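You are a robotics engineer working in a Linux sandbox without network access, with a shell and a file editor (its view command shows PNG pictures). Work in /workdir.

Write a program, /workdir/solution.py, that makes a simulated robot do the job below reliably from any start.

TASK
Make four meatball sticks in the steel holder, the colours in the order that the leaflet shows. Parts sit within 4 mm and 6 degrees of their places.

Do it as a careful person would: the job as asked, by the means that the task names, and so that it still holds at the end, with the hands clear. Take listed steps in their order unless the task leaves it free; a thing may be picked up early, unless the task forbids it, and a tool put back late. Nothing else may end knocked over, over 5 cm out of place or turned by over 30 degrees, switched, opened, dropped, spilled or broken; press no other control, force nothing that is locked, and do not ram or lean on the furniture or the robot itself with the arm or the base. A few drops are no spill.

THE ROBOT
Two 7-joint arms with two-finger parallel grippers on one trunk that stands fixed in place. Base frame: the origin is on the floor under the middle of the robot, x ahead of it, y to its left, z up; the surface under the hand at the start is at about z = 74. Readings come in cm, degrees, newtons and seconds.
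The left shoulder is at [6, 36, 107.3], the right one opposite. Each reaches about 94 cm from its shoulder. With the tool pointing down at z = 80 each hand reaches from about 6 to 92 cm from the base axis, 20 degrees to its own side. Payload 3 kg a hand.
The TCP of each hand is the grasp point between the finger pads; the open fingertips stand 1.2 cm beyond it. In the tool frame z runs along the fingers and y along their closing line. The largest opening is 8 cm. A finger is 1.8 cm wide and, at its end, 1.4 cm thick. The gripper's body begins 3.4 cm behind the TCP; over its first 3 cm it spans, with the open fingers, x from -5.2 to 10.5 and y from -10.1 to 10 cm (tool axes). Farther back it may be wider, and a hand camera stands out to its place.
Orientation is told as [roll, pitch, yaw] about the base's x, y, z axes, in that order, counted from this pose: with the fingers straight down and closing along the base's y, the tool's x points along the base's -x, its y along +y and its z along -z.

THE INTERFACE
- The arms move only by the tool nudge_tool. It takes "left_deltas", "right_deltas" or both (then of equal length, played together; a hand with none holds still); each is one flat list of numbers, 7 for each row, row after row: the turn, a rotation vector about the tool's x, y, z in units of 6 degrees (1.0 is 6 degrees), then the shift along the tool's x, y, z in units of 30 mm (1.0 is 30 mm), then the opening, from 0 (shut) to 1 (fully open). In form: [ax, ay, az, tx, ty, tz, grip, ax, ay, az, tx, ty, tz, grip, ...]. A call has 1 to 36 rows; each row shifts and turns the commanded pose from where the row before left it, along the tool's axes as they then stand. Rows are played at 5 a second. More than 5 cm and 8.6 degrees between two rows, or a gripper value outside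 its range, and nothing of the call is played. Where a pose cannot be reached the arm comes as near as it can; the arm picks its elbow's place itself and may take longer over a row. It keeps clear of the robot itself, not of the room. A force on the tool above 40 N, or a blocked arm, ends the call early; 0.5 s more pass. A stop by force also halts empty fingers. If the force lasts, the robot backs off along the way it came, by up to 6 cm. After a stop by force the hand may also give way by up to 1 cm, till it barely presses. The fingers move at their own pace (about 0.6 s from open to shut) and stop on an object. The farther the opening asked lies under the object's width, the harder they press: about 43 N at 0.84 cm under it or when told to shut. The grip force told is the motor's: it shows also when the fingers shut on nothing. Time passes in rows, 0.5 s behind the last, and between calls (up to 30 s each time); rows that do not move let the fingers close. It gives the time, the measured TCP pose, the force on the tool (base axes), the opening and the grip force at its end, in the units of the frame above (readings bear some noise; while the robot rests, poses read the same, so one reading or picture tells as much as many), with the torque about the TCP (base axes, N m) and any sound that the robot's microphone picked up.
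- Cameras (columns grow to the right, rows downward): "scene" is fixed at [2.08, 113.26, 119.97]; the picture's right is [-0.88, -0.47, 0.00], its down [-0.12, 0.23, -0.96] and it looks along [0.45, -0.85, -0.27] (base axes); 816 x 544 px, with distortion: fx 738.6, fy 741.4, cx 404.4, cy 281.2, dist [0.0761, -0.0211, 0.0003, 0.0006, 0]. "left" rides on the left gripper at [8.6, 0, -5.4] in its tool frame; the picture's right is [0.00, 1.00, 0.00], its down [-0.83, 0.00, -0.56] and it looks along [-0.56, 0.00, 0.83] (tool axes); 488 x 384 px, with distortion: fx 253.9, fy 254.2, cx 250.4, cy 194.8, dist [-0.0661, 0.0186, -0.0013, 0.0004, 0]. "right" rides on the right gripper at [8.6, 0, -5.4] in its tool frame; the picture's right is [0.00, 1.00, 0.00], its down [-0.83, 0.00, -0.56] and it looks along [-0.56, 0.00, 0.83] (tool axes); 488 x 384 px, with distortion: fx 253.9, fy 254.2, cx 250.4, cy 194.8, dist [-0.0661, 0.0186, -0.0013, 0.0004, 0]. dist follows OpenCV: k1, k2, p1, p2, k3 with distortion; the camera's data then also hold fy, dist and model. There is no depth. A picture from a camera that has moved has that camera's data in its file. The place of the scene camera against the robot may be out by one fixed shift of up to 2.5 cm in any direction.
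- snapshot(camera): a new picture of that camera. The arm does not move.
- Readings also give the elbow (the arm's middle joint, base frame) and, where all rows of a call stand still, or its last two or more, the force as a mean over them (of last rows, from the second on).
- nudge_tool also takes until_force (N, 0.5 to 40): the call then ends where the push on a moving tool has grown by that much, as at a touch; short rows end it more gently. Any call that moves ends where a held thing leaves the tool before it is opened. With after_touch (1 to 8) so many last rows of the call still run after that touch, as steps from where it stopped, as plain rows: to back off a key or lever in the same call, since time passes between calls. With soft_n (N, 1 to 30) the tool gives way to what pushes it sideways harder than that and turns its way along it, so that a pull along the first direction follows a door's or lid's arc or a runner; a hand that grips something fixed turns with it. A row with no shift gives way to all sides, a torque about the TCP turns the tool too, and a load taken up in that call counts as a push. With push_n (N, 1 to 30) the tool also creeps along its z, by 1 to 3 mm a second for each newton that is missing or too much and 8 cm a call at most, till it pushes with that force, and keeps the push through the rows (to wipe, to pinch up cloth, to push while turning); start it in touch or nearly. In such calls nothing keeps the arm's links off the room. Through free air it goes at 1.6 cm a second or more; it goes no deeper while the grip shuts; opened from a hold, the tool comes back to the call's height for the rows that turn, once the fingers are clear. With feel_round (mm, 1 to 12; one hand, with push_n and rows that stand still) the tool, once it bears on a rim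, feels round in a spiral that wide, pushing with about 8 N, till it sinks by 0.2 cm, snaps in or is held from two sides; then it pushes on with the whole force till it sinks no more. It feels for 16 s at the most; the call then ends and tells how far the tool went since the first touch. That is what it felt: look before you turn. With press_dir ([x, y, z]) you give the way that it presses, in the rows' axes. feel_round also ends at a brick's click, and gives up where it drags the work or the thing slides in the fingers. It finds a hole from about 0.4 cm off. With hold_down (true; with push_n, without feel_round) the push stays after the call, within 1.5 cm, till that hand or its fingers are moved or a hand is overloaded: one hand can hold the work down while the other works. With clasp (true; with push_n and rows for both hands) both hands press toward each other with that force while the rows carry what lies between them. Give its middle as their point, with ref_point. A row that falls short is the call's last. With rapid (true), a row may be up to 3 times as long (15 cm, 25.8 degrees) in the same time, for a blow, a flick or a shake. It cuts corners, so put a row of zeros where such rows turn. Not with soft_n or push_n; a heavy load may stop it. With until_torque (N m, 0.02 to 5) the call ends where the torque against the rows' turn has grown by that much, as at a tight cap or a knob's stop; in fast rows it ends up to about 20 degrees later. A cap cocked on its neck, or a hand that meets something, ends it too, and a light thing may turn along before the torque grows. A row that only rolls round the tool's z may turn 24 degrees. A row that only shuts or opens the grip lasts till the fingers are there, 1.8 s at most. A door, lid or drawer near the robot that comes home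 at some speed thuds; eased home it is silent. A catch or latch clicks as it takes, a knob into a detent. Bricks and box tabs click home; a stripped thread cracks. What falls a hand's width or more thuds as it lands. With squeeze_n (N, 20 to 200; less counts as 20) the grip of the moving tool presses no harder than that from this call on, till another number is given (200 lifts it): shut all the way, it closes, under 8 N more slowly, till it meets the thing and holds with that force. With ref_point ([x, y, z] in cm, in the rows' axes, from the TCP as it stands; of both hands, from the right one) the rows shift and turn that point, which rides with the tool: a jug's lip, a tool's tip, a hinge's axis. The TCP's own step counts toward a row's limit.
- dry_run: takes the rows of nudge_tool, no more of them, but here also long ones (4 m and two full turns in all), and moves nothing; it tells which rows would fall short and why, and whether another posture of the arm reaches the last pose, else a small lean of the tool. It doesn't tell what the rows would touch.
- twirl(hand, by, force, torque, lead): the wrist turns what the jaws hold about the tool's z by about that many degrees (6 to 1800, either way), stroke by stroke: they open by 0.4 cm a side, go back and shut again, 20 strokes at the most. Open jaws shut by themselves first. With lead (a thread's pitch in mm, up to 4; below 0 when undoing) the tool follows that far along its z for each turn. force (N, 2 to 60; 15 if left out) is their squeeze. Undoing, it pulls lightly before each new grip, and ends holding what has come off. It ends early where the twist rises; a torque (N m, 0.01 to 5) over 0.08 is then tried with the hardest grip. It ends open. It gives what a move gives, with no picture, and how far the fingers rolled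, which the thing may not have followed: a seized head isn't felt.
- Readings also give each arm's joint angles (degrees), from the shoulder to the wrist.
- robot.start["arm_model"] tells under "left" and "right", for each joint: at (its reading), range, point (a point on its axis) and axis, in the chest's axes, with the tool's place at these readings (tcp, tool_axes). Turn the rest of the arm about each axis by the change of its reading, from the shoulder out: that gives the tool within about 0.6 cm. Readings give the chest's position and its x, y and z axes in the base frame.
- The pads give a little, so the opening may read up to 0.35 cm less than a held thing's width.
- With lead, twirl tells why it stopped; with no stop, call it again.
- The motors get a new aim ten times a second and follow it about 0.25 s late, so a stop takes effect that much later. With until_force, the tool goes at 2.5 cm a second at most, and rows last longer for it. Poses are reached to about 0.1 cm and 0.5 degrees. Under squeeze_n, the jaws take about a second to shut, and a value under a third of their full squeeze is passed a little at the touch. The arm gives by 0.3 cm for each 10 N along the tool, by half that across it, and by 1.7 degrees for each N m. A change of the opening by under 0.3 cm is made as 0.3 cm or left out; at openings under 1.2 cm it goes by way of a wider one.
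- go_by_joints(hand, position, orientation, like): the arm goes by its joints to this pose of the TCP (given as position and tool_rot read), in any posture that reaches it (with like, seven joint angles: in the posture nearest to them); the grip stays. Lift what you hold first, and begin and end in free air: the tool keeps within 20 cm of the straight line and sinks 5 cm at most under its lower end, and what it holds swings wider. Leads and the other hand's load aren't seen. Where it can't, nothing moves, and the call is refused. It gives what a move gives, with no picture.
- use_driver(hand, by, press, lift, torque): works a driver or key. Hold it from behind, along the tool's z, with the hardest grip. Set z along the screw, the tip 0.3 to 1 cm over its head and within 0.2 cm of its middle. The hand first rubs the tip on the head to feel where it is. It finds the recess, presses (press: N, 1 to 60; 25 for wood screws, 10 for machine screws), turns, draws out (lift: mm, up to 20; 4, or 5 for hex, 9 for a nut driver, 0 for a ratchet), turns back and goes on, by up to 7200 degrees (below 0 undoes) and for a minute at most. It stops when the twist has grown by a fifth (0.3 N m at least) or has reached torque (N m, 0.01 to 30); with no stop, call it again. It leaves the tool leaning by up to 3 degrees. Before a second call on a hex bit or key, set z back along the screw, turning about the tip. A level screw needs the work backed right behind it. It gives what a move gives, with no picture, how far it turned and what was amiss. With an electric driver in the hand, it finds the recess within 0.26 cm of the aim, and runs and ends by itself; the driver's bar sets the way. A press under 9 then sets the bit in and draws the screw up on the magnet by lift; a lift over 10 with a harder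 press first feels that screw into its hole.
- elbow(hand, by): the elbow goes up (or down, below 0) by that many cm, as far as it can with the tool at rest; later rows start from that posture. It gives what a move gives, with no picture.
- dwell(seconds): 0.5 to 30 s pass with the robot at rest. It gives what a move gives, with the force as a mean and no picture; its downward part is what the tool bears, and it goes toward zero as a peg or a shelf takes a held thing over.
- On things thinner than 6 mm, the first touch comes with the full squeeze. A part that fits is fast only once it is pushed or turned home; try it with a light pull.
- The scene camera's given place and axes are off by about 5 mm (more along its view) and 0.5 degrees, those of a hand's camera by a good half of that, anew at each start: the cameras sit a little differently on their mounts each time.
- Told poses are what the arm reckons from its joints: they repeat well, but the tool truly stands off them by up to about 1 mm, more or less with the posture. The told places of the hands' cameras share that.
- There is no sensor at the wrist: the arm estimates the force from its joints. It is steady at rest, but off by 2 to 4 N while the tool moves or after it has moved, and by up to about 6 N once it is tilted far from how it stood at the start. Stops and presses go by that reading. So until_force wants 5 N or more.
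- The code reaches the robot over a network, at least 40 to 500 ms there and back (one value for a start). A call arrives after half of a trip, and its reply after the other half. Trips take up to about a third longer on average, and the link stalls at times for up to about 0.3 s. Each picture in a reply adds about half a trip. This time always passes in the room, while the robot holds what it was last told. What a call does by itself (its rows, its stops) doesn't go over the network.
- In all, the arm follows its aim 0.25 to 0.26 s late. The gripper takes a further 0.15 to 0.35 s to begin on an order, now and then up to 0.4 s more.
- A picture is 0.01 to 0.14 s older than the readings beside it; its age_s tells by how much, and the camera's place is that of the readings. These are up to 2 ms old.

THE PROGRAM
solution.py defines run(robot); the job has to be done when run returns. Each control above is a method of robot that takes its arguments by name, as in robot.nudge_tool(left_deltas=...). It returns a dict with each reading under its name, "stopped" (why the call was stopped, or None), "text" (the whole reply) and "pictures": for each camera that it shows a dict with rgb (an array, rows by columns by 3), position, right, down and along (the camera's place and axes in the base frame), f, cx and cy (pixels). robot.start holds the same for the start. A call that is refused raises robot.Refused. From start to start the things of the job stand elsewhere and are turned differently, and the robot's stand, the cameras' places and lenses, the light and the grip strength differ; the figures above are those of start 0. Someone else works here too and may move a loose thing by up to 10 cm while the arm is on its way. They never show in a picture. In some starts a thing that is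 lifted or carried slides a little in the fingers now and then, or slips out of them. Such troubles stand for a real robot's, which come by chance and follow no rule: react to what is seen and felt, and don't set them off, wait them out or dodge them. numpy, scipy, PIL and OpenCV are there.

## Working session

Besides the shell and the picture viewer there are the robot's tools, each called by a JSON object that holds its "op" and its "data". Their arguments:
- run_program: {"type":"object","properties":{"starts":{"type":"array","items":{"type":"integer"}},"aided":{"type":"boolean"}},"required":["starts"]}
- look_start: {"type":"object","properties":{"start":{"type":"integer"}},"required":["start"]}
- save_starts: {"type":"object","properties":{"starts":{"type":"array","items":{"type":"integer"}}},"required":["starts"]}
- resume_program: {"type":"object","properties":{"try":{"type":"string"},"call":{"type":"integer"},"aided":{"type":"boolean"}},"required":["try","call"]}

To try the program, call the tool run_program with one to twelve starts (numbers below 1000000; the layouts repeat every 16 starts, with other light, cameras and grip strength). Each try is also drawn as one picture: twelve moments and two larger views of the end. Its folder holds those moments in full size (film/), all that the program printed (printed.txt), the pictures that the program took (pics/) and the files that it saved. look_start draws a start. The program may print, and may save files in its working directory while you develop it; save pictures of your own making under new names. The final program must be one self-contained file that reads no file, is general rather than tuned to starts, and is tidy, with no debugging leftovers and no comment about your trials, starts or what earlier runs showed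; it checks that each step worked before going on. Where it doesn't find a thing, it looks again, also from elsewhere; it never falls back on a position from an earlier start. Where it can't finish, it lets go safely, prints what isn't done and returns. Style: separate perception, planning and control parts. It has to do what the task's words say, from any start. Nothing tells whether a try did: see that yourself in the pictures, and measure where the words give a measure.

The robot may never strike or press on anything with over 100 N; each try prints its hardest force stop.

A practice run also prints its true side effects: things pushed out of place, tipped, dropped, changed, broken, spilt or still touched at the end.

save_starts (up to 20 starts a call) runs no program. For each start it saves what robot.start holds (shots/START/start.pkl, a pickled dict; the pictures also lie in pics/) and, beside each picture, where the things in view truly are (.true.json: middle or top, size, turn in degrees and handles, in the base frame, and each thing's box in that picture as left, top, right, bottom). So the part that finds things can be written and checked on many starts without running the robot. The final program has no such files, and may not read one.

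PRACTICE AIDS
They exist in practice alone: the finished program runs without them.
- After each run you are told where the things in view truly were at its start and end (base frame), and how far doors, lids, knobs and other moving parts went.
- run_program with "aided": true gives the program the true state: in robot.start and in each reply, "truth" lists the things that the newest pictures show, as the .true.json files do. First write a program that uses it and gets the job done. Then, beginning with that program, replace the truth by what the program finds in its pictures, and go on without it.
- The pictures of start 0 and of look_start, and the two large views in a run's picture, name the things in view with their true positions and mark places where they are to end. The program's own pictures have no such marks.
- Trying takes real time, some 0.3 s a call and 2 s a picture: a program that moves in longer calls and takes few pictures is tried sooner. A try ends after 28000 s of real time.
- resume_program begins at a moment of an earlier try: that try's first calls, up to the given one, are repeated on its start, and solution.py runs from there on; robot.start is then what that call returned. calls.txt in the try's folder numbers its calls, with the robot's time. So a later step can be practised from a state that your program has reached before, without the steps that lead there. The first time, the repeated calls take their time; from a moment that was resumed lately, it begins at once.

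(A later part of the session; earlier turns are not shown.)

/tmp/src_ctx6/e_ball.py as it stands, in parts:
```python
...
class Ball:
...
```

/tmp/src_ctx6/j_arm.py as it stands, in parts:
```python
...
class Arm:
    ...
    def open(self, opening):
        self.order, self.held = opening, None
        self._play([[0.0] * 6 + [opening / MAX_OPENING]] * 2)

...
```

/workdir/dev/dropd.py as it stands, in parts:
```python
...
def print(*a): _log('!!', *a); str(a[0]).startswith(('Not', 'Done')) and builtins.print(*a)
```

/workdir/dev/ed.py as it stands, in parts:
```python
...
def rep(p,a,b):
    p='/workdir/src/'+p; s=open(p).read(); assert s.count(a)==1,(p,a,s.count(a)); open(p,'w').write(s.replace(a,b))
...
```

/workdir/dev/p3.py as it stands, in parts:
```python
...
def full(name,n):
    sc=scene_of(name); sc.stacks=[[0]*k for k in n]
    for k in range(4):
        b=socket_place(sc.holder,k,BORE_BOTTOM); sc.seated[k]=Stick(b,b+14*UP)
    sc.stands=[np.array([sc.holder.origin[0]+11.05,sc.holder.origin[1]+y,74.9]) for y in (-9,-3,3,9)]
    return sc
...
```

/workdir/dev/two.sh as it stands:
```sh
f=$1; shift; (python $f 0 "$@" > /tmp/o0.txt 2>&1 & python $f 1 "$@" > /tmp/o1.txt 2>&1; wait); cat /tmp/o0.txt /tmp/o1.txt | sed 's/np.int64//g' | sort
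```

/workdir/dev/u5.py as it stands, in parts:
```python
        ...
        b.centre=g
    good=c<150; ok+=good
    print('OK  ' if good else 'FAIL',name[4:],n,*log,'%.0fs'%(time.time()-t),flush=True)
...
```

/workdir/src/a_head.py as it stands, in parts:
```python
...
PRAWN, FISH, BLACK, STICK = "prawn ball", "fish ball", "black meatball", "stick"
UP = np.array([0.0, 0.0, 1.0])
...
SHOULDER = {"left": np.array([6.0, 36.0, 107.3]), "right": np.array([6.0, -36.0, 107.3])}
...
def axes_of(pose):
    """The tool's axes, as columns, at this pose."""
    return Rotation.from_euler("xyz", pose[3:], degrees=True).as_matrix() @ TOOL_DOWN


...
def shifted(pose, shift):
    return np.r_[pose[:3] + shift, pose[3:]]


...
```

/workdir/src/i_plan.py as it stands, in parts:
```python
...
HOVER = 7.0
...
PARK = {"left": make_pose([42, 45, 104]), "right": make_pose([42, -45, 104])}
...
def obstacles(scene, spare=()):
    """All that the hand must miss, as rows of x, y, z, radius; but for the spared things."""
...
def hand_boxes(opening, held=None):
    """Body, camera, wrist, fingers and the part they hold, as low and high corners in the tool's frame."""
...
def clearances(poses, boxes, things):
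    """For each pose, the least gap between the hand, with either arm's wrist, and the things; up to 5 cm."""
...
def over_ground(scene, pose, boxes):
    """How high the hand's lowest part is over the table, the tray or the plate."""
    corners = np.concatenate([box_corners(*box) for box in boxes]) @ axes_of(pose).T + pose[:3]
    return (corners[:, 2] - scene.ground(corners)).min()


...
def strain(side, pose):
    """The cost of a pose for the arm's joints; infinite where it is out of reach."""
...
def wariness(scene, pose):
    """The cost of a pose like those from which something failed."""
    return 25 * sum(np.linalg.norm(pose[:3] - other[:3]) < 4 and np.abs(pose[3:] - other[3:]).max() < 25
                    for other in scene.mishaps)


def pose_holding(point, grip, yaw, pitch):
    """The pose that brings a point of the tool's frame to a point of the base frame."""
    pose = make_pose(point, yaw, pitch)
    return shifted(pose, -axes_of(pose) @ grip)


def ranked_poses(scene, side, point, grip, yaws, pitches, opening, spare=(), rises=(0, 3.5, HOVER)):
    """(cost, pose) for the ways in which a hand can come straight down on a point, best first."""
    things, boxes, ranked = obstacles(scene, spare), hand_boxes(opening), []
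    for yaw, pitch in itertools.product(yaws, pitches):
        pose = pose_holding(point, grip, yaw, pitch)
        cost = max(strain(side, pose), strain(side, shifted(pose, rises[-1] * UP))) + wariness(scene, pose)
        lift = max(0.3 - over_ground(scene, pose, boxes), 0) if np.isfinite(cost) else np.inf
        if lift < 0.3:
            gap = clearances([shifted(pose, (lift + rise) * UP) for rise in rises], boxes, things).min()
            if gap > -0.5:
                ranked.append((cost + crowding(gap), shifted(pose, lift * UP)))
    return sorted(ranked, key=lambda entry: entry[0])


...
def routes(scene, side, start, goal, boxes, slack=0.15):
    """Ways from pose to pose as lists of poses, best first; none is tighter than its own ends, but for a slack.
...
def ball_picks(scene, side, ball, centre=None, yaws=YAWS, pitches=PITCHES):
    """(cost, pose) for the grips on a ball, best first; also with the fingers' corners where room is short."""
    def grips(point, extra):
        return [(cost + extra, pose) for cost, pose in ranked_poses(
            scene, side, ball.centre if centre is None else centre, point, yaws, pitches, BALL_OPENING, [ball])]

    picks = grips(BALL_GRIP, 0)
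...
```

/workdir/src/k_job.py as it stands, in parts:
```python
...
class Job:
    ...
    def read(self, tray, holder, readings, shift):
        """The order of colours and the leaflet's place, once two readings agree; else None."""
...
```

{"op": "run_program", "data": {"starts": [0,7], "aided": true}}

```text
start 0: the program ran to its end; ended at 1312 s after 1144 calls; force stops 0; side effects: none; picture: runs/019_start0/film.png
truly, at the start (base frame, cm): bamboo stick middle [76.9, 9.3, 81.9], turned -90.0 degrees; bamboo stick middle [76.9, 3.3, 81.9], turned -90.0 degrees; bamboo stick middle [76.5, -2.7, 81.9], turned -90.0 degrees; bamboo stick middle [76.4, -9.2, 81.9], turned -90.0 degrees; pierced black meatball middle [61.7, -27.5, 76.1], turned -90.0 degrees; pierced fish ball middle [74.0, -23.7, 76.1], turned -54.0 degrees; pierced prawn ball middle [67.2, 17.7, 76.1], turned -48.0 degrees; pierced black meatball middle [52.6, 26.3, 75.2], turned -97.0 degrees; pierced fish ball middle [85.3, 32.1, 75.2], turned -165.0 degrees; pierced prawn ball middle [67.2, 27.8, 76.1], turned 69.0 degrees; pierced black meatball middle [58.9, -21.2, 76.1], turned 116.0 degrees; pierced prawn ball middle [85.2, -32.2, 75.2], turned 106.0 degrees; pierced prawn ball middle [46.5, 12.0, 75.2], turned 32.0 degrees; pierced black meatball middle [79.2, -22.3, 76.1], turned 108.0 degrees; pierced fish ball middle [71.9, 37.0, 75.2], turned -72.0 degrees; pierced fish ball middle [64.2, -35.8, 75.2], turned 38.0 degrees
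truly, at the end (base frame, cm): bamboo stick middle [65.9, 9.8, 83.3], turned -88.0 degrees; bamboo stick middle [65.7, 3.3, 83.3], turned -90.0 degrees; bamboo stick middle [65.6, -3.2, 83.3], turned -93.0 degrees; bamboo stick middle [65.6, -9.8, 83.3], turned -88.0 degrees; pierced black meatball middle [65.6, -9.8, 80.5], turned -88.0 degrees; pierced fish ball middle [65.6, -9.8, 85.4], turned -54.0 degrees; pierced prawn ball middle [65.6, -3.2, 80.5], turned 24.0 degrees; pierced black meatball middle [65.7, 3.3, 85.4], turned 41.0 degrees; pierced fish ball middle [65.8, 3.3, 80.5], turned -164.0 degrees; pierced prawn ball middle [65.7, 3.2, 83.0], turned 112.0 degrees; pierced black meatball middle [65.8, 9.8, 80.5], turned 111.0 degrees; pierced prawn ball middle [65.7, -9.7, 83.0], turned 92.0 degrees; pierced prawn ball middle [67.3, -6.1, 77.5], turned 27.0 degrees; pierced black meatball middle [65.6, -3.3, 83.0], turned 114.0 degrees; pierced fish ball middle [65.9, 9.8, 83.0], turned 4.0 degrees; pierced fish ball middle [65.6, -3.2, 85.4], turned -4.0 degrees
Not done: socket 1 lacks: prawn ball

start 7: the program ran to its end; ended at 2722 s after 2057 calls; force stops 0; side effects: none; picture: runs/019_start7/film.png
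truly, at the start (base frame, cm): bamboo stick middle [72.0, 4.3, 81.9], turned -90.0 degrees; bamboo stick middle [72.0, -1.7, 81.9], turned -90.0 degrees; bamboo stick middle [71.4, -7.7, 81.9], turned -90.0 degrees; bamboo stick middle [71.4, -14.2, 81.9], turned -90.0 degrees; pierced black meatball middle [55.1, -32.8, 76.1], turned -76.0 degrees; pierced fish ball middle [74.2, -20.5, 76.1], turned 93.0 degrees; pierced prawn ball middle [54.5, 8.8, 76.1], turned 146.0 degrees; pierced black meatball middle [42.4, 19.3, 75.2], turned -16.0 degrees; pierced fish ball middle [68.9, 9.1, 76.1], turned -113.0 degrees; pierced prawn ball middle [64.7, 19.8, 76.1], turned 151.0 degrees; pierced black meatball middle [55.3, -27.5, 76.1], turned -23.0 degrees; pierced prawn ball middle [61.3, -27.9, 76.1], turned -109.0 degrees; pierced prawn ball middle [38.5, 8.8, 75.2], turned -119.0 degrees; pierced black meatball middle [73.4, -32.2, 76.1], turned 156.0 degrees; pierced fish ball middle [75.4, 14.7, 76.1], turned 113.0 degrees; pierced fish ball middle [62.3, -41.6, 75.2], turned 112.0 degrees
truly, at the end (base frame, cm): bamboo stick middle [60.7, 4.8, 83.3], turned -87.0 degrees; bamboo stick middle [60.9, -1.7, 83.3], turned -89.0 degrees; bamboo stick middle [61.3, -8.2, 83.3], turned -88.0 degrees; bamboo stick middle [61.1, -14.8, 83.3], turned -89.0 degrees; pierced black meatball middle [61.0, -14.7, 80.5], turned -45.0 degrees; pierced fish ball middle [59.2, -11.3, 80.0], turned 93.0 degrees; pierced prawn ball middle [59.0, -11.4, 77.5], turned 147.0 degrees; pierced black meatball middle [60.2, 1.3, 77.5], turned -7.0 degrees; pierced fish ball middle [60.9, -1.7, 80.5], turned -87.0 degrees; pierced prawn ball middle [60.8, 4.9, 85.4], turned 68.0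 degrees; pierced black meatball middle [60.7, 4.8, 80.5], turned -22.0 degrees; pierced prawn ball middle [61.1, -14.8, 83.0], turned -115.0 degrees; pierced prawn ball middle [61.2, -8.2, 80.5], turned -116.0 degrees; pierced black meatball middle [61.2, -8.2, 83.0], turned 156.0 degrees; pierced fish ball middle [60.8, 4.8, 83.0], turned 112.0 degrees; pierced fish ball middle [61.3, -8.2, 85.4], turned 26.0 degrees
Not done: socket 2 lacks: prawn ball, black meatball; socket 4 lacks: fish ball
```

```bash
cd /workdir; for s in 0 7; do echo == $s; grep -n "!!\|DROP\|DRY\|stopped\|plan_push\|push_free" runs/019_start$s/out.txt | cut -c1-230 | uniq -f2 | head -70; tail -1 runs/019_start$s/out.txt; done
```

```text
== 0
60:      #66 l 16 F [65.72, 9.69, 88.73] [-0.1, -1.7, 0.1] w 0.35 [-1.0, -1.7, 2.0] stopped in row 15 (left hand): the force on the tool changed by as much as was asked; the commanded pose now l
90:      #87 l 16 F [65.64, 3.3, 88.75] [0.1, -12.6, -0.3] w 0.35 [-0.5, -0.2, 1.5] stopped in row 16 (left hand): the force on the tool changed by as much as was asked; the commanded pose now l
121:      #109 l 16 F [65.75, -3.22, 88.75] [0.1, -7.2, 0.1] w 0.35 [0.1, -0.8, 1.5] stopped in row 15 (left hand): the force on the tool changed by as much as was asked; the commanded pose now l
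159:      #137 r 16 F [65.73, -9.63, 88.8] [-0.2, 3.5, 0.0] w 0.35 [1.4, 0.4, 0.5] stopped in row 15 (right hand): the force on the tool changed by as much as was asked; the commanded pose now 
192:      #158 r 13 F [65.73, -9.52, 89.04] [0.4, -0.1, 0.4] w 2.58 [0.9, 1.8, 0.0] stopped in row 13 (right hand): the force on the tool changed by as much as was asked; the commanded pose now 
215:DROP [ 0.56 -6.22 21.3 ] [('prawn', array([ 0.65, -6.15,  3.5 ]), 0)]
216:!! drop
287:      #233 l 16 F [65.6, -3.31, 89.22] [-0.4, -0.1, 0.0] w 2.41 [0.2, -0.8, -0.3] stopped in row 14 (left hand): the force on the tool changed by as much as was asked; the commanded pose now l
340:DROP [-1.86  5.9  21.3 ] [('black', array([-2.05,  5.85,  3.5 ]), 0)]
341:!! drop
463:DROP [-0.39  7.4  21.3 ] [('black', array([-2.15,  5.85,  3.5 ]), 0)]
464:!! drop
586:        #449 l 9  [58.83, 0.17, 91.16] [0.0, -0.3, 0.0] w 1.57 [-1.0, -0.5, -1.0] stopped in row 7 (left hand): the held thing left the tool; the commanded pose is now the measured one
588:!! a part slipped out of the left hand
761:DROP [ -2.54 -13.91  21.22] [('prawn', array([ -1.45, -23.05,   2.1 ]), 0), ('prawn', array([ 0.65, -6.15,  3.5 ]), 0)]
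762:!! drop
858:        #659 r 12  [65.19, -20.45, 91.19] [-0.1, -0.2, -29.4] w 1.74 [1.7, 0.2, -0.9] stopped in row 9 (right hand): the held thing left the tool; the commanded pose is now the measured one heard: thud
860:!! a part slipped out of the right hand
957:DROP [ 0.36 -6.98 21.3 ] [('prawn', array([ 0.65, -6.05,  3.5 ]), 0)]
958:!! drop
1056:    = plan_push  -> None
1070:        #828 DRY right hand would fall short: row 6, 7, 8 (row 6: the arm is stretched; short by 0.5 cm and 14.0 degrees; another posture of the arm reaches the last pose)
1118:    = plan_push  -> Plan(139 prawn@[66.33 -6.01 77.5 ] left pick [  59.74   -6.01   78.28    0.     60.   -180.  ] place [  60. -180.])
1124:  > push_free (prawn@[66.38 -6.   77.5 ][-0. -0.  1.]) t=967
1125:    = plan_push  -> Plan(136 prawn@[66.38 -6.   77.5 ][-0. -0.  1.] left pick [  59.79   -6.     78.28    0.     60.   -180.  ] place [  60. -180.])
1133:    = plan_push  -> None
1138:!! the right hand has no way to [68. -6. 85.]
1141:    = plan_push  -> None
1145:!! the right hand has no way to [68. -6. 85.]
1148:    = plan_push  -> None
1152:!! the right hand has no way to [68. -6. 85.]
1155:    = plan_push  -> None
1159:!! the right hand has no way to [68. -6. 85.]
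1162:    = plan_push  -> None
1166:!! the right hand has no way to [68. -6. 85.]
1169:    = plan_push  -> None
1173:!! the right hand has no way to [68. -6. 85.]
1250:    = plan_push  -> None
1255:!! the right hand has no way to [68. -6. 85.]
1258:    = plan_push  -> None
1262:!! the right hand has no way to [68. -6. 85.]
1265:    = plan_push  -> None
1269:!! the right hand has no way to [68. -6. 85.]
1272:    = plan_push  -> None
1276:!! the right hand has no way to [68. -6. 85.]
1279:    = plan_push  -> None
1283:!! the right hand has no way to [68. -6. 85.]
1286:    = plan_push  -> None
1290:!! the right hand has no way to [68. -6. 85.]
1293:    = plan_push  -> None
1297:!! the right hand has no way to [68. -6. 85.]
1300:    = plan_push  -> None
1304:!! the right hand has no way to [68. -6. 85.]
1381:    = plan_push  -> None
1386:!! the right hand has no way to [68. -6. 85.]
1389:    = plan_push  -> None
1393:!! the right hand has no way to [68. -6. 85.]
1396:    = plan_push  -> None
1400:!! the right hand has no way to [68. -6. 85.]
1403:    = plan_push  -> None
1407:!! the right hand has no way to [68. -6. 85.]
1410:    = plan_push  -> None
1414:!! the right hand has no way to [68. -6. 85.]
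1417:    = plan_push  -> None
1421:!! the right hand has no way to [68. -6. 85.]
1424:    = plan_push  -> None
1428:!! the right hand has no way to [68. -6. 85.]
1431:    = plan_push  -> None
1435:!! the right hand has no way to [68. -6. 85.]
1513:!! Not done: socket 1 lacks: prawn ball
real 1053.1417379379272 cpu 181.081609362
== 7
60:      #66 l 16 F [60.66, 4.76, 88.71] [-0.2, -2.2, 0.3] w 0.36 [1.7, -0.1, 0.3] stopped in row 16 (left hand): the force on the tool changed by as much as was asked; the commanded pose now l
90:      #87 l 16 F [60.73, -1.77, 88.77] [0.2, -2.1, -0.1] w 0.34 [1.0, -0.2, 1.4] stopped in row 16 (left hand): the force on the tool changed by as much as was asked; the commanded pose now l
121:      #110 r 16 F [60.88, -8.04, 88.75] [0.0, 3.3, -0.1] w 0.34 [-1.1, 0.6, 1.6] stopped in row 15 (right hand): the force on the tool changed by as much as was asked; the commanded pose now 
151:      #131 r 16 F [60.73, -14.58, 88.7] [0.3, 3.3, 0.2] w 0.36 [0.5, -0.1, 0.1] stopped in row 15 (right hand): the force on the tool changed by as much as was asked; the commanded pose now 
208:DROP [-1.78 -6.31 21.3 ] [('prawn', array([-2.12, -6.39,  3.56]), 0)]
209:!! drop
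333:DROP [ 0.4   6.29 21.3 ] [('black', array([0.38, 6.31, 3.56]), 0)]
334:!! drop
442:DROP [ -1.36 -13.07  21.3 ] [('prawn', array([-2.12, -6.39,  3.56]), 0), ('prawn', array([ -1.62, -14.49,   2.26]), 76)]
443:!! drop
596:DROP [ 1.98  6.93 21.3 ] [('black', array([-0.52,  6.21,  3.56]), 0)]
597:!! drop
639:!! the holder has been moved
676:!! a prawn ball is not where it was
679:    = plan_push  -> Plan(77 prawn@[ 58.96 -11.22  77.44] left pick [  58.38   -5.22   78.22    0.     60.   -180.  ] place [  60. -180.])
721:!! a prawn ball is not where it was
724:    = plan_push  -> None
766:!! a prawn ball is not where it was
769:    = plan_push  -> None
882:        #728 DRY right hand would fall short: row 4, 5 (row 4: joint 1, 2 at its end (1 is at the shoulder); short by 0.3 cm and 19.0 degrees; another posture of the arm reaches the last pose)
883:        #729 DRY right hand would fall short: row 5, 6 (row 5: joint 1, 2 at its end (1 is at the shoulder); short by 0.4 cm and 27.0 degrees; another posture of the arm reaches the last pose)
884:        #730 DRY right hand would fall short: row 5, 6 (row 5: joint 1 at its end (1 is at the shoulder); short by 0.2 cm and 14.0 degrees; another posture of the arm reaches the last pose)
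885:        #731 DRY right hand would fall short: row 4, 5, 6 (row 4: joint 1, 2 at its end (1 is at the shoulder); short by 0.4 cm and 21.0 degrees; another posture of the arm reaches the last pose)
907:DROP [ 0.76 13.7  21.3 ] [('black', array([-0.85,  6.18,  3.56]), 0), ('prawn', array([ 0.85, 17.48,  2.16]), 0)]
908:!! drop
1020:DROP [-1.81 -6.34 21.3 ] [('prawn', array([-2.05, -6.52,  3.56]), 0)]
1021:!! drop
1104:    = plan_push  -> None
1110:!! a fish ball is not where it was
1144:    = plan_push  -> Plan(80 fish @[ 59.11 -11.56  77.44] left pick [  58.52  -17.56   78.22    0.     60.   -180.  ] place [  60. -180.])
1147:      #957 DRY left hand would fall short: row 3, 4, 5 (row 3: joint 3 at its end (1 is at the shoulder); short by 2.3 cm and 27.0 degrees; another posture of the arm reaches the last pose)
1148:      #958 DRY left hand would fall short: row 4, 5 (row 4: the arm is stretched; short by 0.9 cm and 10.0 degrees; another posture of the arm reaches the last pose)
1151:!! a fish ball is not where it was
1154:    = plan_push  -> Plan(80 fish @[ 59.11 -11.56  77.44] right pick [ 58.52 -17.56  78.22   0.    60.   180.  ] place [ 60. 180.])
1160:!! a fish ball is not where it was
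1163:    = plan_push  -> Plan(82 fish @[ 59.11 -11.56  77.44] left pick [  58.52  -17.56   78.22    0.     60.   -180.  ] place [  60. -180.])
1169:!! a fish ball is not where it was
1172:    = plan_push  -> Plan(82 fish @[ 59.11 -11.56  77.44] right pick [ 58.52 -17.56  78.22   0.    60.   180.  ] place [ 60. 180.])
1178:!! a fish ball is not where it was
1181:    = plan_push  -> Plan(85 fish @[ 59.11 -11.56  77.44] left pick [  58.52  -17.56   78.22    0.     60.   -180.  ] place [  60. -180.])
1187:!! a fish ball is not where it was
1190:    = plan_push  -> Plan(85 fish @[ 59.11 -11.56  77.44] right pick [ 58.52 -17.56  78.22   0.    60.   180.  ] place [ 60. 180.])
1196:!! a fish ball is not where it was
1322:    = plan_push  -> Plan(87 prawn@[ 59.04 -11.42  77.44] left pick [  58.45   -5.42   78.22    0.     60.   -180.  ] place [  60. -180.])
1328:!! a prawn ball is not where it was
1331:    = plan_push  -> Plan(87 prawn@[ 59.04 -11.42  77.44] right pick [ 58.45  -5.42  78.22   0.    60.   180.  ] place [ 60. 180.])
1337:!! a prawn ball is not where it was
1340:    = plan_push  -> Plan(90 prawn@[ 59.04 -11.42  77.44] left pick [  58.45   -5.42   78.22    0.     60.   -180.  ] place [  60. -180.])
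1346:!! a prawn ball is not where it was
1349:    = plan_push  -> Plan(90 prawn@[ 59.04 -11.42  77.44] right pick [ 58.45  -5.42  78.22   0.    60.   180.  ] place [ 60. 180.])
1355:!! a prawn ball is not where it was
1358:    = plan_push  -> Plan(92 prawn@[ 59.04 -11.42  77.44] left pick [  58.45   -5.42   78.22    0.     60.   -180.  ] place [  60. -180.])
1364:!! a prawn ball is not where it was
1367:    = plan_push  -> Plan(92 prawn@[ 59.04 -11.42  77.44] right pick [ 58.45  -5.42  78.22   0.    60.   180.  ] place [ 60. 180.])
1373:!! a prawn ball is not where it was
1376:    = plan_push  -> Plan(95 prawn@[ 59.04 -11.42  77.44] left pick [  58.45   -5.42   78.22    0.     60.   -180.  ] place [  60. -180.])
1382:!! a prawn ball is not where it was
1415:    = plan_push  -> None
1421:!! a fish ball is not where it was
1455:    = plan_push  -> Plan(121 fish @[ 59.58 -11.3   77.44] left pick [  54.49  -11.3    78.22    0.     60.   -180.  ] place [  60. -180.])
1461:!! a fish ball is not where it was
1903:    = plan_push  -> Plan(124 fish @[ 59.53 -11.33  77.44] right pick [ 54.44 -11.33  78.22   0.    60.   180.  ] place [ 60. 180.])
1934:    = plan_push  -> Plan(130 fish @[ 59.69 -11.29  77.44] right pick [ 54.6  -11.29  78.22   0.    60.   180.  ] place [ 60. 180.])
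1937:      #1778 DRY right hand would fall short: row 3 (row 3: joint 1 at its end (1 is at the shoulder); short by 0.9 cm and 13.0 degrees; another posture of the arm reaches the last pose)
1938:      #1779 DRY right hand would fall short: row 3 (row 3: joint 1 at its end (1 is at the shoulder); short by 1.2 cm and 17.0 degrees; another posture of the arm reaches the last pose)
1941:!! a fish ball is not where it was
2064:    = plan_push  -> Plan(127 fish @[ 59.52 -11.29  77.44] left pick [  54.43  -11.29   78.22    0.     60.   -180.  ] place [  60. -180.])
2070:!! a fish ball is not where it was
2197:!! Not done: socket 2 lacks: prawn ball, black meatball; socket 4 lacks: fish ball
real 2113.432907104492 cpu 471.918484508
```

View /workdir/runs/019_start7/film.png

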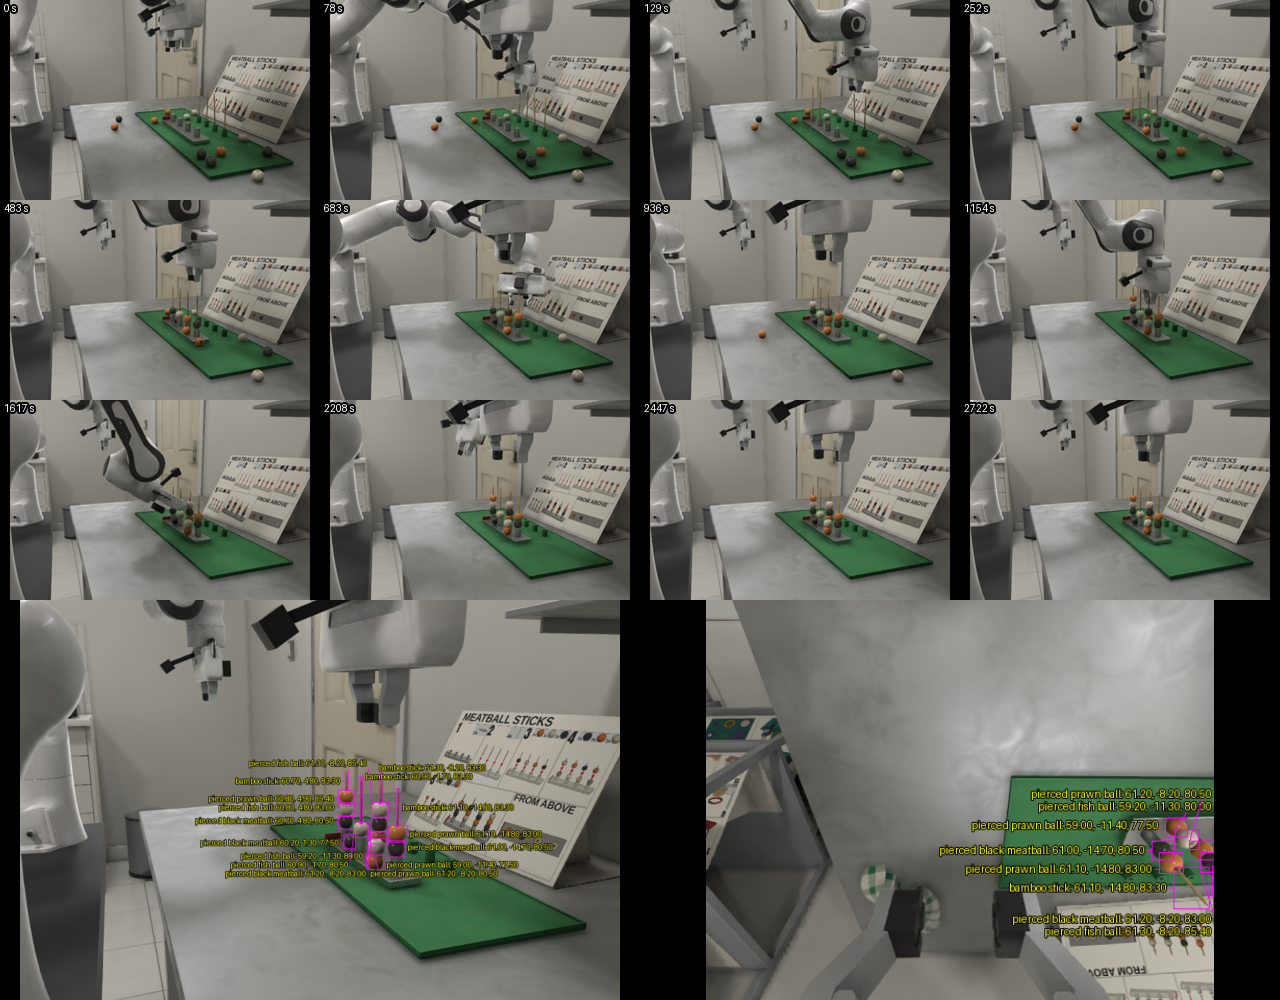

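```bash
cd /workdir && sed -n 596,680p runs/019_start7/out.txt | cut -c1-260; grep -n "fit_plate\|fit_holder" runs/019_start7/out.txt | cut -c1-160 | head -12; sed -n 1112,1140p runs/019_start0/out.txt | cut -c1-260
```

```text
DROP [ 1.98  6.93 21.3 ] [('black', array([-0.52,  6.21,  3.56]), 0)]
!! drop
  > let_go () t=588
  > stack_reaches (1, 1) t=588
      #474 l 4  [53.62, -1.64, 93.9] [0.1, -10.2, 0.1] w 3.58 [0.0, -0.9, 0.6] 
      look V475 [53.62 -1.68 93.91] []
    = ball_shown_at (V475, [60.69 -1.71 82.84]) -> False
      #477 l 3  [49.73, 3.24, 94.93] [-0.6, -10.1, 0.1] w 3.58 [0.4, -0.4, 0.5] 
      look V478 [49.73  3.25 94.9 ] []
    = ball_shown_at (V478, [60.69 -1.71 82.84]) -> False
      #480 l 4  [51.63, -6.68, 96.89] [0.2, -9.7, 0.0] w 3.58 [0.1, 0.1, 1.9] 
      look V481 [51.62 -6.69 96.81] []
    = ball_shown_at (V481, [60.69 -1.71 82.84]) -> False
  = stack_reaches  -> False
  > review (1) t=593
    > search () t=593
        #483 l 12  [50.01, 27.84, 103.97] [0.0, 24.8, -0.4] w 8.0 [-0.4, -0.1, 0.0] 
        look V484 [ 49.94  27.9  103.93] []
        #486 l 6  [66.91, 31.01, 99.94] [0.1, 10.1, 0.2] w 8.0 [1.2, 0.0, 1.0] 
        look V487 [66.86 31.   99.85] []
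        #489 l 3  [70.3, 37.78, 95.91] [-0.1, -9.8, 0.0] w 8.0 [0.2, -0.4, 1.1] 
        look V490 [70.28 37.87 95.88] []
        #492 l 12  [53.86, 7.92, 101.85] [0.0, 19.7, 0.1] w 8.0 [0.1, 0.0, 1.1] 
        look V493 [ 53.89   7.91 101.84] []
        #495 l 5  [65.81, 11.27, 95.92] [0.1, 5.2, -0.1] w 8.0 [0.7, 0.4, 0.9] 
        look V496 [65.77 11.28 95.89] []
        #498 l 4  [65.77, 2.26, 95.86] [0.2, 5.0, 0.0] w 8.0 [1.6, 1.2, 1.1] 
        look V499 [65.76  2.2  95.87] [('prawn', [70.4, 2.1, 76.2], 76)]
      = fit_plate  -> None
        #501 l 17  [41.87, 44.98, 103.91] [-0.5, -0.1, -0.1] w 8.0 [1.4, -0.5, 0.7] 
        #503 r 4  [49.87, -38.14, 104.0] [0.0, 25.2, 0.1] w 8.0 [-0.7, -1.6, -1.1] 
        look V504 [ 49.96 -38.07 103.98] []
        #506 r 6  [66.86, -41.12, 99.94] [-0.1, 10.1, 0.2] w 8.0 [-1.2, 0.8, -0.2] 
        look V507 [ 66.93 -41.09  99.95] [('fish', [62.3, -41.6, 75.2], 0)]
        #509 r 3  [70.32, -48.13, 96.05] [0.3, -10.3, 0.0] w 8.0 [-1.2, 0.3, 0.0] 
        look V510 [ 70.39 -48.12  96.03] []
        #512 r 12  [54.07, -18.08, 101.82] [0.0, 20.0, -0.3] w 8.0 [1.1, -1.4, 0.1] 
        look V513 [ 54.08 -18.01 101.82] []
        #515 r 5  [65.62, -20.08, 95.92] [-0.2, 5.0, -0.1] w 8.0 [-1.8, -0.5, 0.7] 
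        look V516 [ 65.67 -20.06  95.88] []
        #518 r 3  [65.63, -11.21, 95.97] [-0.3, 4.8, -0.2] w 8.0 [-2.0, -1.0, -0.1] 
        look V519 [ 65.64 -11.09  95.95] []
      = fit_plate  -> Frame(origin=array([61.05, -4.88, 73.94]), yaw=np.float64(90.98632080395986), half=array([13.,  3.]))
!! the holder has been moved
    > stack_reaches (1, 1) t=629
        #521 r 6  [54.04, -1.67, 94.01] [0.5, -10.2, 0.0] w 8.0 [-1.0, -1.2, -0.5] 
        look V522 [53.89 -1.53 94.  ] []
      = ball_shown_at (V522, [61.   -1.63 82.84]) -> False
        #524 r 3  [49.88, 3.39, 94.96] [0.0, -9.9, 0.1] w 8.0 [1.0, -1.2, -1.2] 
        look V525 [49.89  3.43 94.99] []
      = ball_shown_at (V525, [61.   -1.63 82.84]) -> False
        #527 r 4  [52.02, -6.53, 96.93] [0.1, -9.9, 0.2] w 8.0 [-0.1, 0.5, 0.1] 
        look V528 [52.05 -6.53 96.97] []
      = ball_shown_at (V528, [61.   -1.63 82.84]) -> False
    = stack_reaches  -> False
    > stack_reaches (1, 0) t=637
        #530 r 3  [53.98, -1.65, 93.9] [0.0, -9.8, 0.1] w 8.0 [-0.9, -0.2, -1.0] 
        look V531 [54.05 -1.71 93.89] []
      = ball_shown_at (V531, [61.   -1.63 80.44]) -> True
    = stack_reaches  -> True
    > check_seat (1) t=638
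      > measure_stick  t=638
          #533 r 3  [61.03, -4.87, 95.32] [-0.3, 0.2, -0.3] w 4.02 [-0.2, -0.1, -1.4] 
          look V534 [60.97 -4.86 95.3 ] [('stick', [60.9, -1.7, 83.3], 0), ('stick', [60.8, -8.2, 83.3], 2), ('fish', [60.9, -1.7, 80.5], 0), ('prawn', [60.9, -8.2, 80.5], 0), ('black', [60.8, -8.2, 83.0], 0)]
          #535 r 3  [60.96, 1.6, 95.16] [-0.1, -0.4, 0.0] w 2.62 [-0.9, -1.3, -0.3] 
          look V536 [60.96  1.64 95.21] [('stick', [60.7, 4.8, 83.3], 0), ('stick', [60.9, -1.7, 83.3], 0), ('black', [60.2, 1.3, 77.5], 0), ('fish', [60.9, -1.7, 80.5], 0), ('black', [60.7, 4.8, 80.5], 0)]
      = measure_stick  -> (S[61.05 -1.66 76.24]>[60.94 -1.61 90.24], V536)
    = check_seat  -> True
> add_ball (1) t=642
  = plan_ball  -> Plan(52 prawn@[70.55  2.37 76.04] left pick [70.62  2.44 76.58  0.   10.   45.  ] place [10.  0.])
  > examine (Plan(52 prawn@[70.55  2.37 76.04] left pick [70.62  2.44 76.58  0.   10.   45.  ] place [10.  0.])) t=642
      #538 r 18  [42.1, -45.08, 103.9] [0.3, -0.2, 0.1] w 2.62 [0.3, 1.6, 0.5] 
      #540 l 23  [70.74, 2.58, 83.42] [0.1, 9.5, 45.1] w 4.56 [1.1, -2.4, 1.3] 
      look V541 [70.76  2.59 83.32] [('prawn', [70.4, 2.1, 76.2], 76)]
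    = hole_axis (V541, [70.45  2.2  76.04]) -> None
  > stand_up (Plan(52 prawn@[70.45  2.2  76.04] left pick [70.62  2.44 76.58  0.   10.   45.  ] place [10.  0.])) t=654
    = plan_hole_look  -> Plan(-67 prawn@[70.45  2.2  76.04] left pick [  70.64    2.4    76.52    0.    -30.   -135.  ] place None)
    > examine (Plan(-67 prawn@[70.45  2.2  76.04] left pick [  70.64    2.4    76.52    0.    -30.   -135.  ] place None)) t=654
        #543 l 36  [70.6, 2.37, 83.48] [-0.1, -30.3, -134.8] w 4.56 [-1.0, -1.6, 0.8] 
        look V544 [70.64  2.47 83.41] [('prawn', [70.4, 2.1, 76.2], 76)]
!! a prawn ball is not where it was
> let_go () t=666
> add_ball (1) t=666
    = plan_push  -> Plan(77 prawn@[ 58.96 -11.22  77.44] left pick [  58.38   -5.22   78.22    0.     60.   -180.  ] place [  60. -180.])
  = plan_ball  -> Plan(77 prawn@[ 58.96 -11.22  77.44] left pick [  58.38   -5.22   78.22    0.     60.   -180.  ] place [  60. -180.])
26:= fit_holder  -> Frame(origin=array([60.74, -4.85, 73.94]), yaw=np.float64(89.80669171349288), half=array([13.,  3.]))
32:= fit_holder  -> Frame(origin=array([60.69, -4.96, 73.94]), yaw=np.float64(90.07193928660791), half=array([13.,  3.]))
236:      = fit_plate  -> Frame(origin=array([60.84, -4.9 , 73.94]), yaw=np.float64(89.78610511686558), half=array([13.,  3.]))
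361:      = fit_plate  -> None
375:      = fit_plate  -> Frame(origin=array([60.73, -4.87, 73.94]), yaw=np.float64(89.72617962078951), half=array([13.,  3.]))
470:      = fit_plate  -> Frame(origin=array([60.75, -4.94, 73.94]), yaw=np.float64(89.76098623259819), half=array([13.,  3.]))
624:      = fit_plate  -> None
638:      = fit_plate  -> Frame(origin=array([61.05, -4.88, 73.94]), yaw=np.float64(90.98632080395986), half=array([13.,  3.]))
694:    = fit_plate  -> None
708:    = fit_plate  -> Frame(origin=array([61.  , -4.87, 73.94]), yaw=np.float64(90.97189247141321), half=array([13.,  3.]))
739:    = fit_plate  -> None
753:    = fit_plate  -> Frame(origin=array([61.01, -4.92, 73.94]), yaw=np.float64(90.84081746561914), half=array([13.,  3.]))
      #874 l 5  [62.49, 7.6, 94.93] [-0.1, 5.2, -0.1] w 8.0 [0.0, 1.3, 1.2] 
      look V875 [62.51  7.59 94.89] [('stick', [65.9, 9.8, 83.3], 2), ('black', [65.8, 9.8, 80.5], 0), ('fish', [65.9, 9.8, 83.0], 0)]
      #877 l 3  [62.53, -1.38, 95.04] [0.0, 5.2, -0.1] w 8.0 [-1.1, 0.8, -0.3] 
      look V878 [62.54 -1.43 95.  ] [('stick', [65.6, -3.2, 83.3], 1), ('prawn', [65.6, -3.2, 80.5], 0), ('black', [65.6, -3.3, 83.0], 0), ('fish', [65.6, -3.2, 85.4], 0)]
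    = fit_plate  -> None
> add_ball (0) t=955
    = plan_push  -> Plan(139 prawn@[66.33 -6.01 77.5 ] left pick [  59.74   -6.01   78.28    0.     60.   -180.  ] place [  60. -180.])
  = plan_ball  -> Plan(139 prawn@[66.33 -6.01 77.5 ] left pick [  59.74   -6.01   78.28    0.     60.   -180.  ] place [  60. -180.])
  > examine (Plan(139 prawn@[66.33 -6.01 77.5 ] left pick [  59.74   -6.01   78.28    0.     60.   -180.  ] place [  60. -180.])) t=955
      #880 l 27  [59.69, -6.1, 85.29] [0.3, 60.0, -179.8] w 4.49 [0.3, -0.3, 2.7] 
      look V881 [59.74 -6.09 85.27] []
    = hole_axis (V881, [66.38 -6.   77.5 ]) -> [-0. -0.  1.]
  > push_free (prawn@[66.38 -6.   77.5 ][-0. -0.  1.]) t=967
    = plan_push  -> Plan(136 prawn@[66.38 -6.   77.5 ][-0. -0.  1.] left pick [  59.79   -6.     78.28    0.     60.   -180.  ] place [  60. -180.])
      #883 l 1  [59.82, -6.01, 85.28] [0.2, 60.0, -179.9] w 2.49 [-0.9, 0.3, 2.0] 
      #884 l 1  [59.78, -6.01, 85.25] [-0.3, 60.4, 179.7] w 0.96 [0.2, -0.6, 2.1] 
      #885 l 16 F [59.84, -5.92, 78.22] [-0.5, 59.6, 179.6] w 0.0 [-1.1, 0.6, 2.9] 
      #886 l 17 F [64.73, -5.9, 78.28] [0.3, 59.8, -179.7] w 0.0 [-1.3, 0.4, 0.7] 
      #887 l 2  [59.82, -6.01, 78.27] [0.1, 60.2, -179.9] w 0.0 [-0.2, -0.9, 1.6] 
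      #888 l 3  [59.76, -6.01, 85.27] [0.0, 60.2, 180.0] w 0.0 [0.6, -1.1, 0.7] 
> add_ball (0) t=983
    = plan_push  -> None
  = plan_ball  -> Plan(203 prawn@[67.31 -6.   77.5 ] right pick [68.1  -6.   78.06  0.   20.    0.  ] place None)
  > examine (Plan(203 prawn@[67.31 -6.   77.5 ] right pick [68.1  -6.   78.06  0.   20.    0.  ] place None)) t=983
      #890 l 24  [42.01, 44.93, 104.15] [-0.1, 0.3, 0.2] w 0.0 [-0.4, -1.3, -0.9] 
      #891 r 3  [41.97, -45.01, 109.93] [0.1, -0.2, 0.0] w 8.0 [0.0, 1.4, -1.0] 
!! the right hand has no way to [68. -6. 85.]
> let_go () t=996
> add_ball (0) t=996
```

```bash
cd /workdir && cat > /tmp/dbg.py <<'EOF'
exec(open('/workdir/dev/p3.py').read().rsplit('if __name__',1)[0])
sc=full('019_start0',(2,3,3,3)); o=sc.holder.origin; print(o, sc.back)
b=Ball(np.array([67.31,-6,77.5]),FISH); sc.balls=[b]
for s in SHOULDER: print(s,[(round(c),p) for c,p in ball_picks(sc,s,b)[:5]])
goal=np.array([68.1,-6,85.06,0,20,0]); things=obstacles(sc); boxes=hand_boxes(4.6)
for dz in np.arange(-7,22,1.5):
    p=shifted(goal,dz*UP); print(dz,[float(round(clearances([p],boxes[k:k+1],things)[0],1)) for k in range(len(boxes))],round(strain('right',p),1))
for w in (4.6,8):
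    print(w,next(routes(sc,'right',PARK['right'],goal,hand_boxes(w)),None))
EOF
python /tmp/dbg.py
```

```text
[65.65  0.1  74.  ] 84.2
left []
right [(157, array([68.1 , -6.  , 78.06,  0.  , 20.  ,  0.  ]))]
-7.0 [-0.2, 0.1, 2.4, -0.2, 1.1, 3.6, 0.0, 0.0, 0.7, 0.6, 0.6, 0.6, 0.6, 0.6] 4.2
-5.5 [-0.2, 0.7, 2.3, -0.2, 1.2, 5.0, 0.1, 0.0, 0.2, 0.2, 0.4, 0.4, 0.7, 0.7] 4.0
-4.0 [-0.3, 1.4, 2.3, 0.1, 2.2, 5.0, -0.4, -0.4, 0.4, 0.4, 0.4, 0.4, 0.5, 0.5] 3.8
-2.5 [0.2, 1.4, 2.5, 1.0, 3.5, 5.0, -0.1, -0.1, 0.2, 0.2, 0.5, 0.5, 0.7, 0.7] 3.7
-1.0 [0.9, 1.8, 3.1, 1.0, 4.9, 4.1, -0.4, -0.4, 0.2, 0.2, 0.3, 0.3, 0.6, 0.6] 3.7
0.5 [0.9, 2.9, 3.5, 1.3, 5.0, 2.7, -0.3, -0.3, 0.5, 0.4, 0.9, 0.8, 1.4, 1.4] 3.7
2.0 [1.3, 4.2, 3.7, 2.3, 5.0, 1.5, -0.1, -0.1, 1.4, 1.4, 1.6, 1.6, 1.8, 1.8] 3.7
3.5 [2.5, 5.0, 4.3, 3.6, 5.0, 0.8, 0.9, 0.8, 1.4, 1.4, 1.6, 1.6, 1.8, 1.8] 3.8
5.0 [3.9, 5.0, 5.0, 4.9, 5.0, 1.2, 0.8, 0.8, 1.6, 1.6, 2.0, 2.0, 2.5, 2.5] 3.9
6.5 [5.0, 5.0, 5.0, 5.0, 5.0, 1.8, 1.0, 1.0, 2.6, 2.6, 3.1, 3.1, 3.6, 3.6] 4.1
8.0 [5.0, 5.0, 5.0, 5.0, 5.0, 2.3, 2.2, 2.2, 3.9, 3.9, 4.4, 4.4, 5.0, 5.0] 4.4
9.5 [5.0, 5.0, 5.0, 5.0, 5.0, 2.8, 3.6, 3.6, 5.0, 5.0, 5.0, 5.0, 5.0, 5.0] 4.8
11.0 [5.0, 5.0, 5.0, 5.0, 5.0, 3.3, 5.0, 5.0, 5.0, 5.0, 5.0, 5.0, 5.0, 5.0] 5.2
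12.5 [5.0, 5.0, 5.0, 5.0, 5.0, 3.8, 5.0, 5.0, 5.0, 5.0, 5.0, 5.0, 5.0, 5.0] 5.9
14.0 [5.0, 5.0, 5.0, 5.0, 5.0, 4.3, 5.0, 5.0, 5.0, 5.0, 5.0, 5.0, 5.0, 5.0] 6.7
15.5 [5.0, 5.0, 5.0, 5.0, 5.0, 4.8, 5.0, 5.0, 5.0, 5.0, 5.0, 5.0, 5.0, 5.0] 7.7
17.0 [5.0, 5.0, 5.0, 5.0, 5.0, 5.0, 5.0, 5.0, 5.0, 5.0, 5.0, 5.0, 5.0, 5.0] 9.0
18.5 [5.0, 5.0, 5.0, 5.0, 5.0, 5.0, 5.0, 5.0, 5.0, 5.0, 5.0, 5.0, 5.0, 5.0] 10.5
20.0 [5.0, 5.0, 5.0, 5.0, 5.0, 5.0, 5.0, 5.0, 5.0, 5.0, 5.0, 5.0, 5.0, 5.0] 12.4
21.5 [5.0, 5.0, 5.0, 5.0, 5.0, 5.0, 5.0, 5.0, 5.0, 5.0, 5.0, 5.0, 5.0, 5.0] 14.6
4.6 None
8 None
```

```bash
cd /workdir && cat > /tmp/e2.py <<'EOF'
exec(open('/workdir/dev/ed.py').read())
rep('i_plan.py','''def ranked_poses(scene, side, point, grip, yaws, pitches, opening, spare=(), rises=(0, 3.5, HOVER)):
    """(cost, pose) for the ways in which a hand can come straight down on a point, best first."""
    things, boxes, ranked = obstacles(scene, spare), hand_boxes(opening), []
    for yaw, pitch in itertools.product(yaws, pitches):
        pose = pose_holding(point, grip, yaw, pitch)
        cost = max(strain(side, pose), strain(side, shifted(pose, rises[-1] * UP))) + wariness(scene, pose)
        lift = max(0.3 - over_ground(scene, pose, boxes), 0) if np.isfinite(cost) else np.inf
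        if lift < 0.3:
            gap = clearances([shifted(pose, (lift + rise) * UP) for rise in rises], boxes, things).min()
''','''def raised(pose, distance=HOVER):
    return shifted(pose, distance * UP)


def backed_off(pose, distance=HOVER):
    """The pose drawn back from a ball: along the fingers, or straight up where the camera is the low side."""
    return shifted(pose, -distance * axes_of(pose)[:, 2]) if pose[4] > LIM else raised(pose, distance)
LIM=0

def ranked_poses(scene, side, point, grip, yaws, pitches, opening, spare=(), rises=(0, 3.5, HOVER), away=raised):
    """(cost, pose) for the ways in which a hand can come straight to a point from so far away, best first."""
    things, boxes, ranked = obstacles(scene, spare), hand_boxes(opening), []
    for yaw, pitch in itertools.product(yaws, pitches):
        pose = pose_holding(point, grip, yaw, pitch)
        cost = max(strain(side, pose), strain(side, away(pose, rises[-1]))) + wariness(scene, pose)
        lift = max(0.3 - over_ground(scene, pose, boxes), 0) if np.isfinite(cost) else np.inf
        if lift < 0.3:
            gap = clearances([away(raised(pose, lift), rise) for rise in rises], boxes, things).min()
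''')
rep('i_plan.py','''        return [(cost + extra, pose) for cost, pose in ranked_poses(
            scene, side, ball.centre if centre is None else centre, point, yaws, pitches, BALL_OPENING, [ball])]
''','''        ranked = ranked_poses(scene, side, ball.centre if centre is None else centre, point, yaws, pitches,
                              BALL_OPENING, spare=[ball], rises=np.linspace(0, HOVER, 5), away=backed_off)
        return [(cost + extra, pose) for cost, pose in ranked]
''')
s=open('/workdir/dev/u5.py').read()
s=s.replace("    good=c<150; ok+=good","""    pk=sorted([(cc,s,pp) for s in SHOULDER for cc,pp in ball_picks(sc,s,b)],key=lambda e:e[0])[:2]
    rt=[next(routes(sc,s,PARK[s],backed_off(pp),hand_boxes(4.6)),None) is not None for cc,s,pp in pk]
    log.append(str([(int(pp[4]),int(pp[5]),r) for (_,_,pp),r in zip(pk,rt)]))
    good=c<150 and any(rt); ok+=good""")
open('/workdir/dev/u5.py','w').write(s)
EOF
python /tmp/e2.py; for l in 99 0 -99; do echo "LIM=$l" > /tmp/pl.py; sh dev/two.sh dev/u5.py /tmp/pl.py > /tmp/res_$l.txt; echo $l; grep -c "^OK" /tmp/res_$l.txt; done; cat /tmp/res_0.txt
```

```text
99
34
0
35
Still running in the background as job /tmp/bash_jobs.1000/5ead2dfe0068 (pid 7059).
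```

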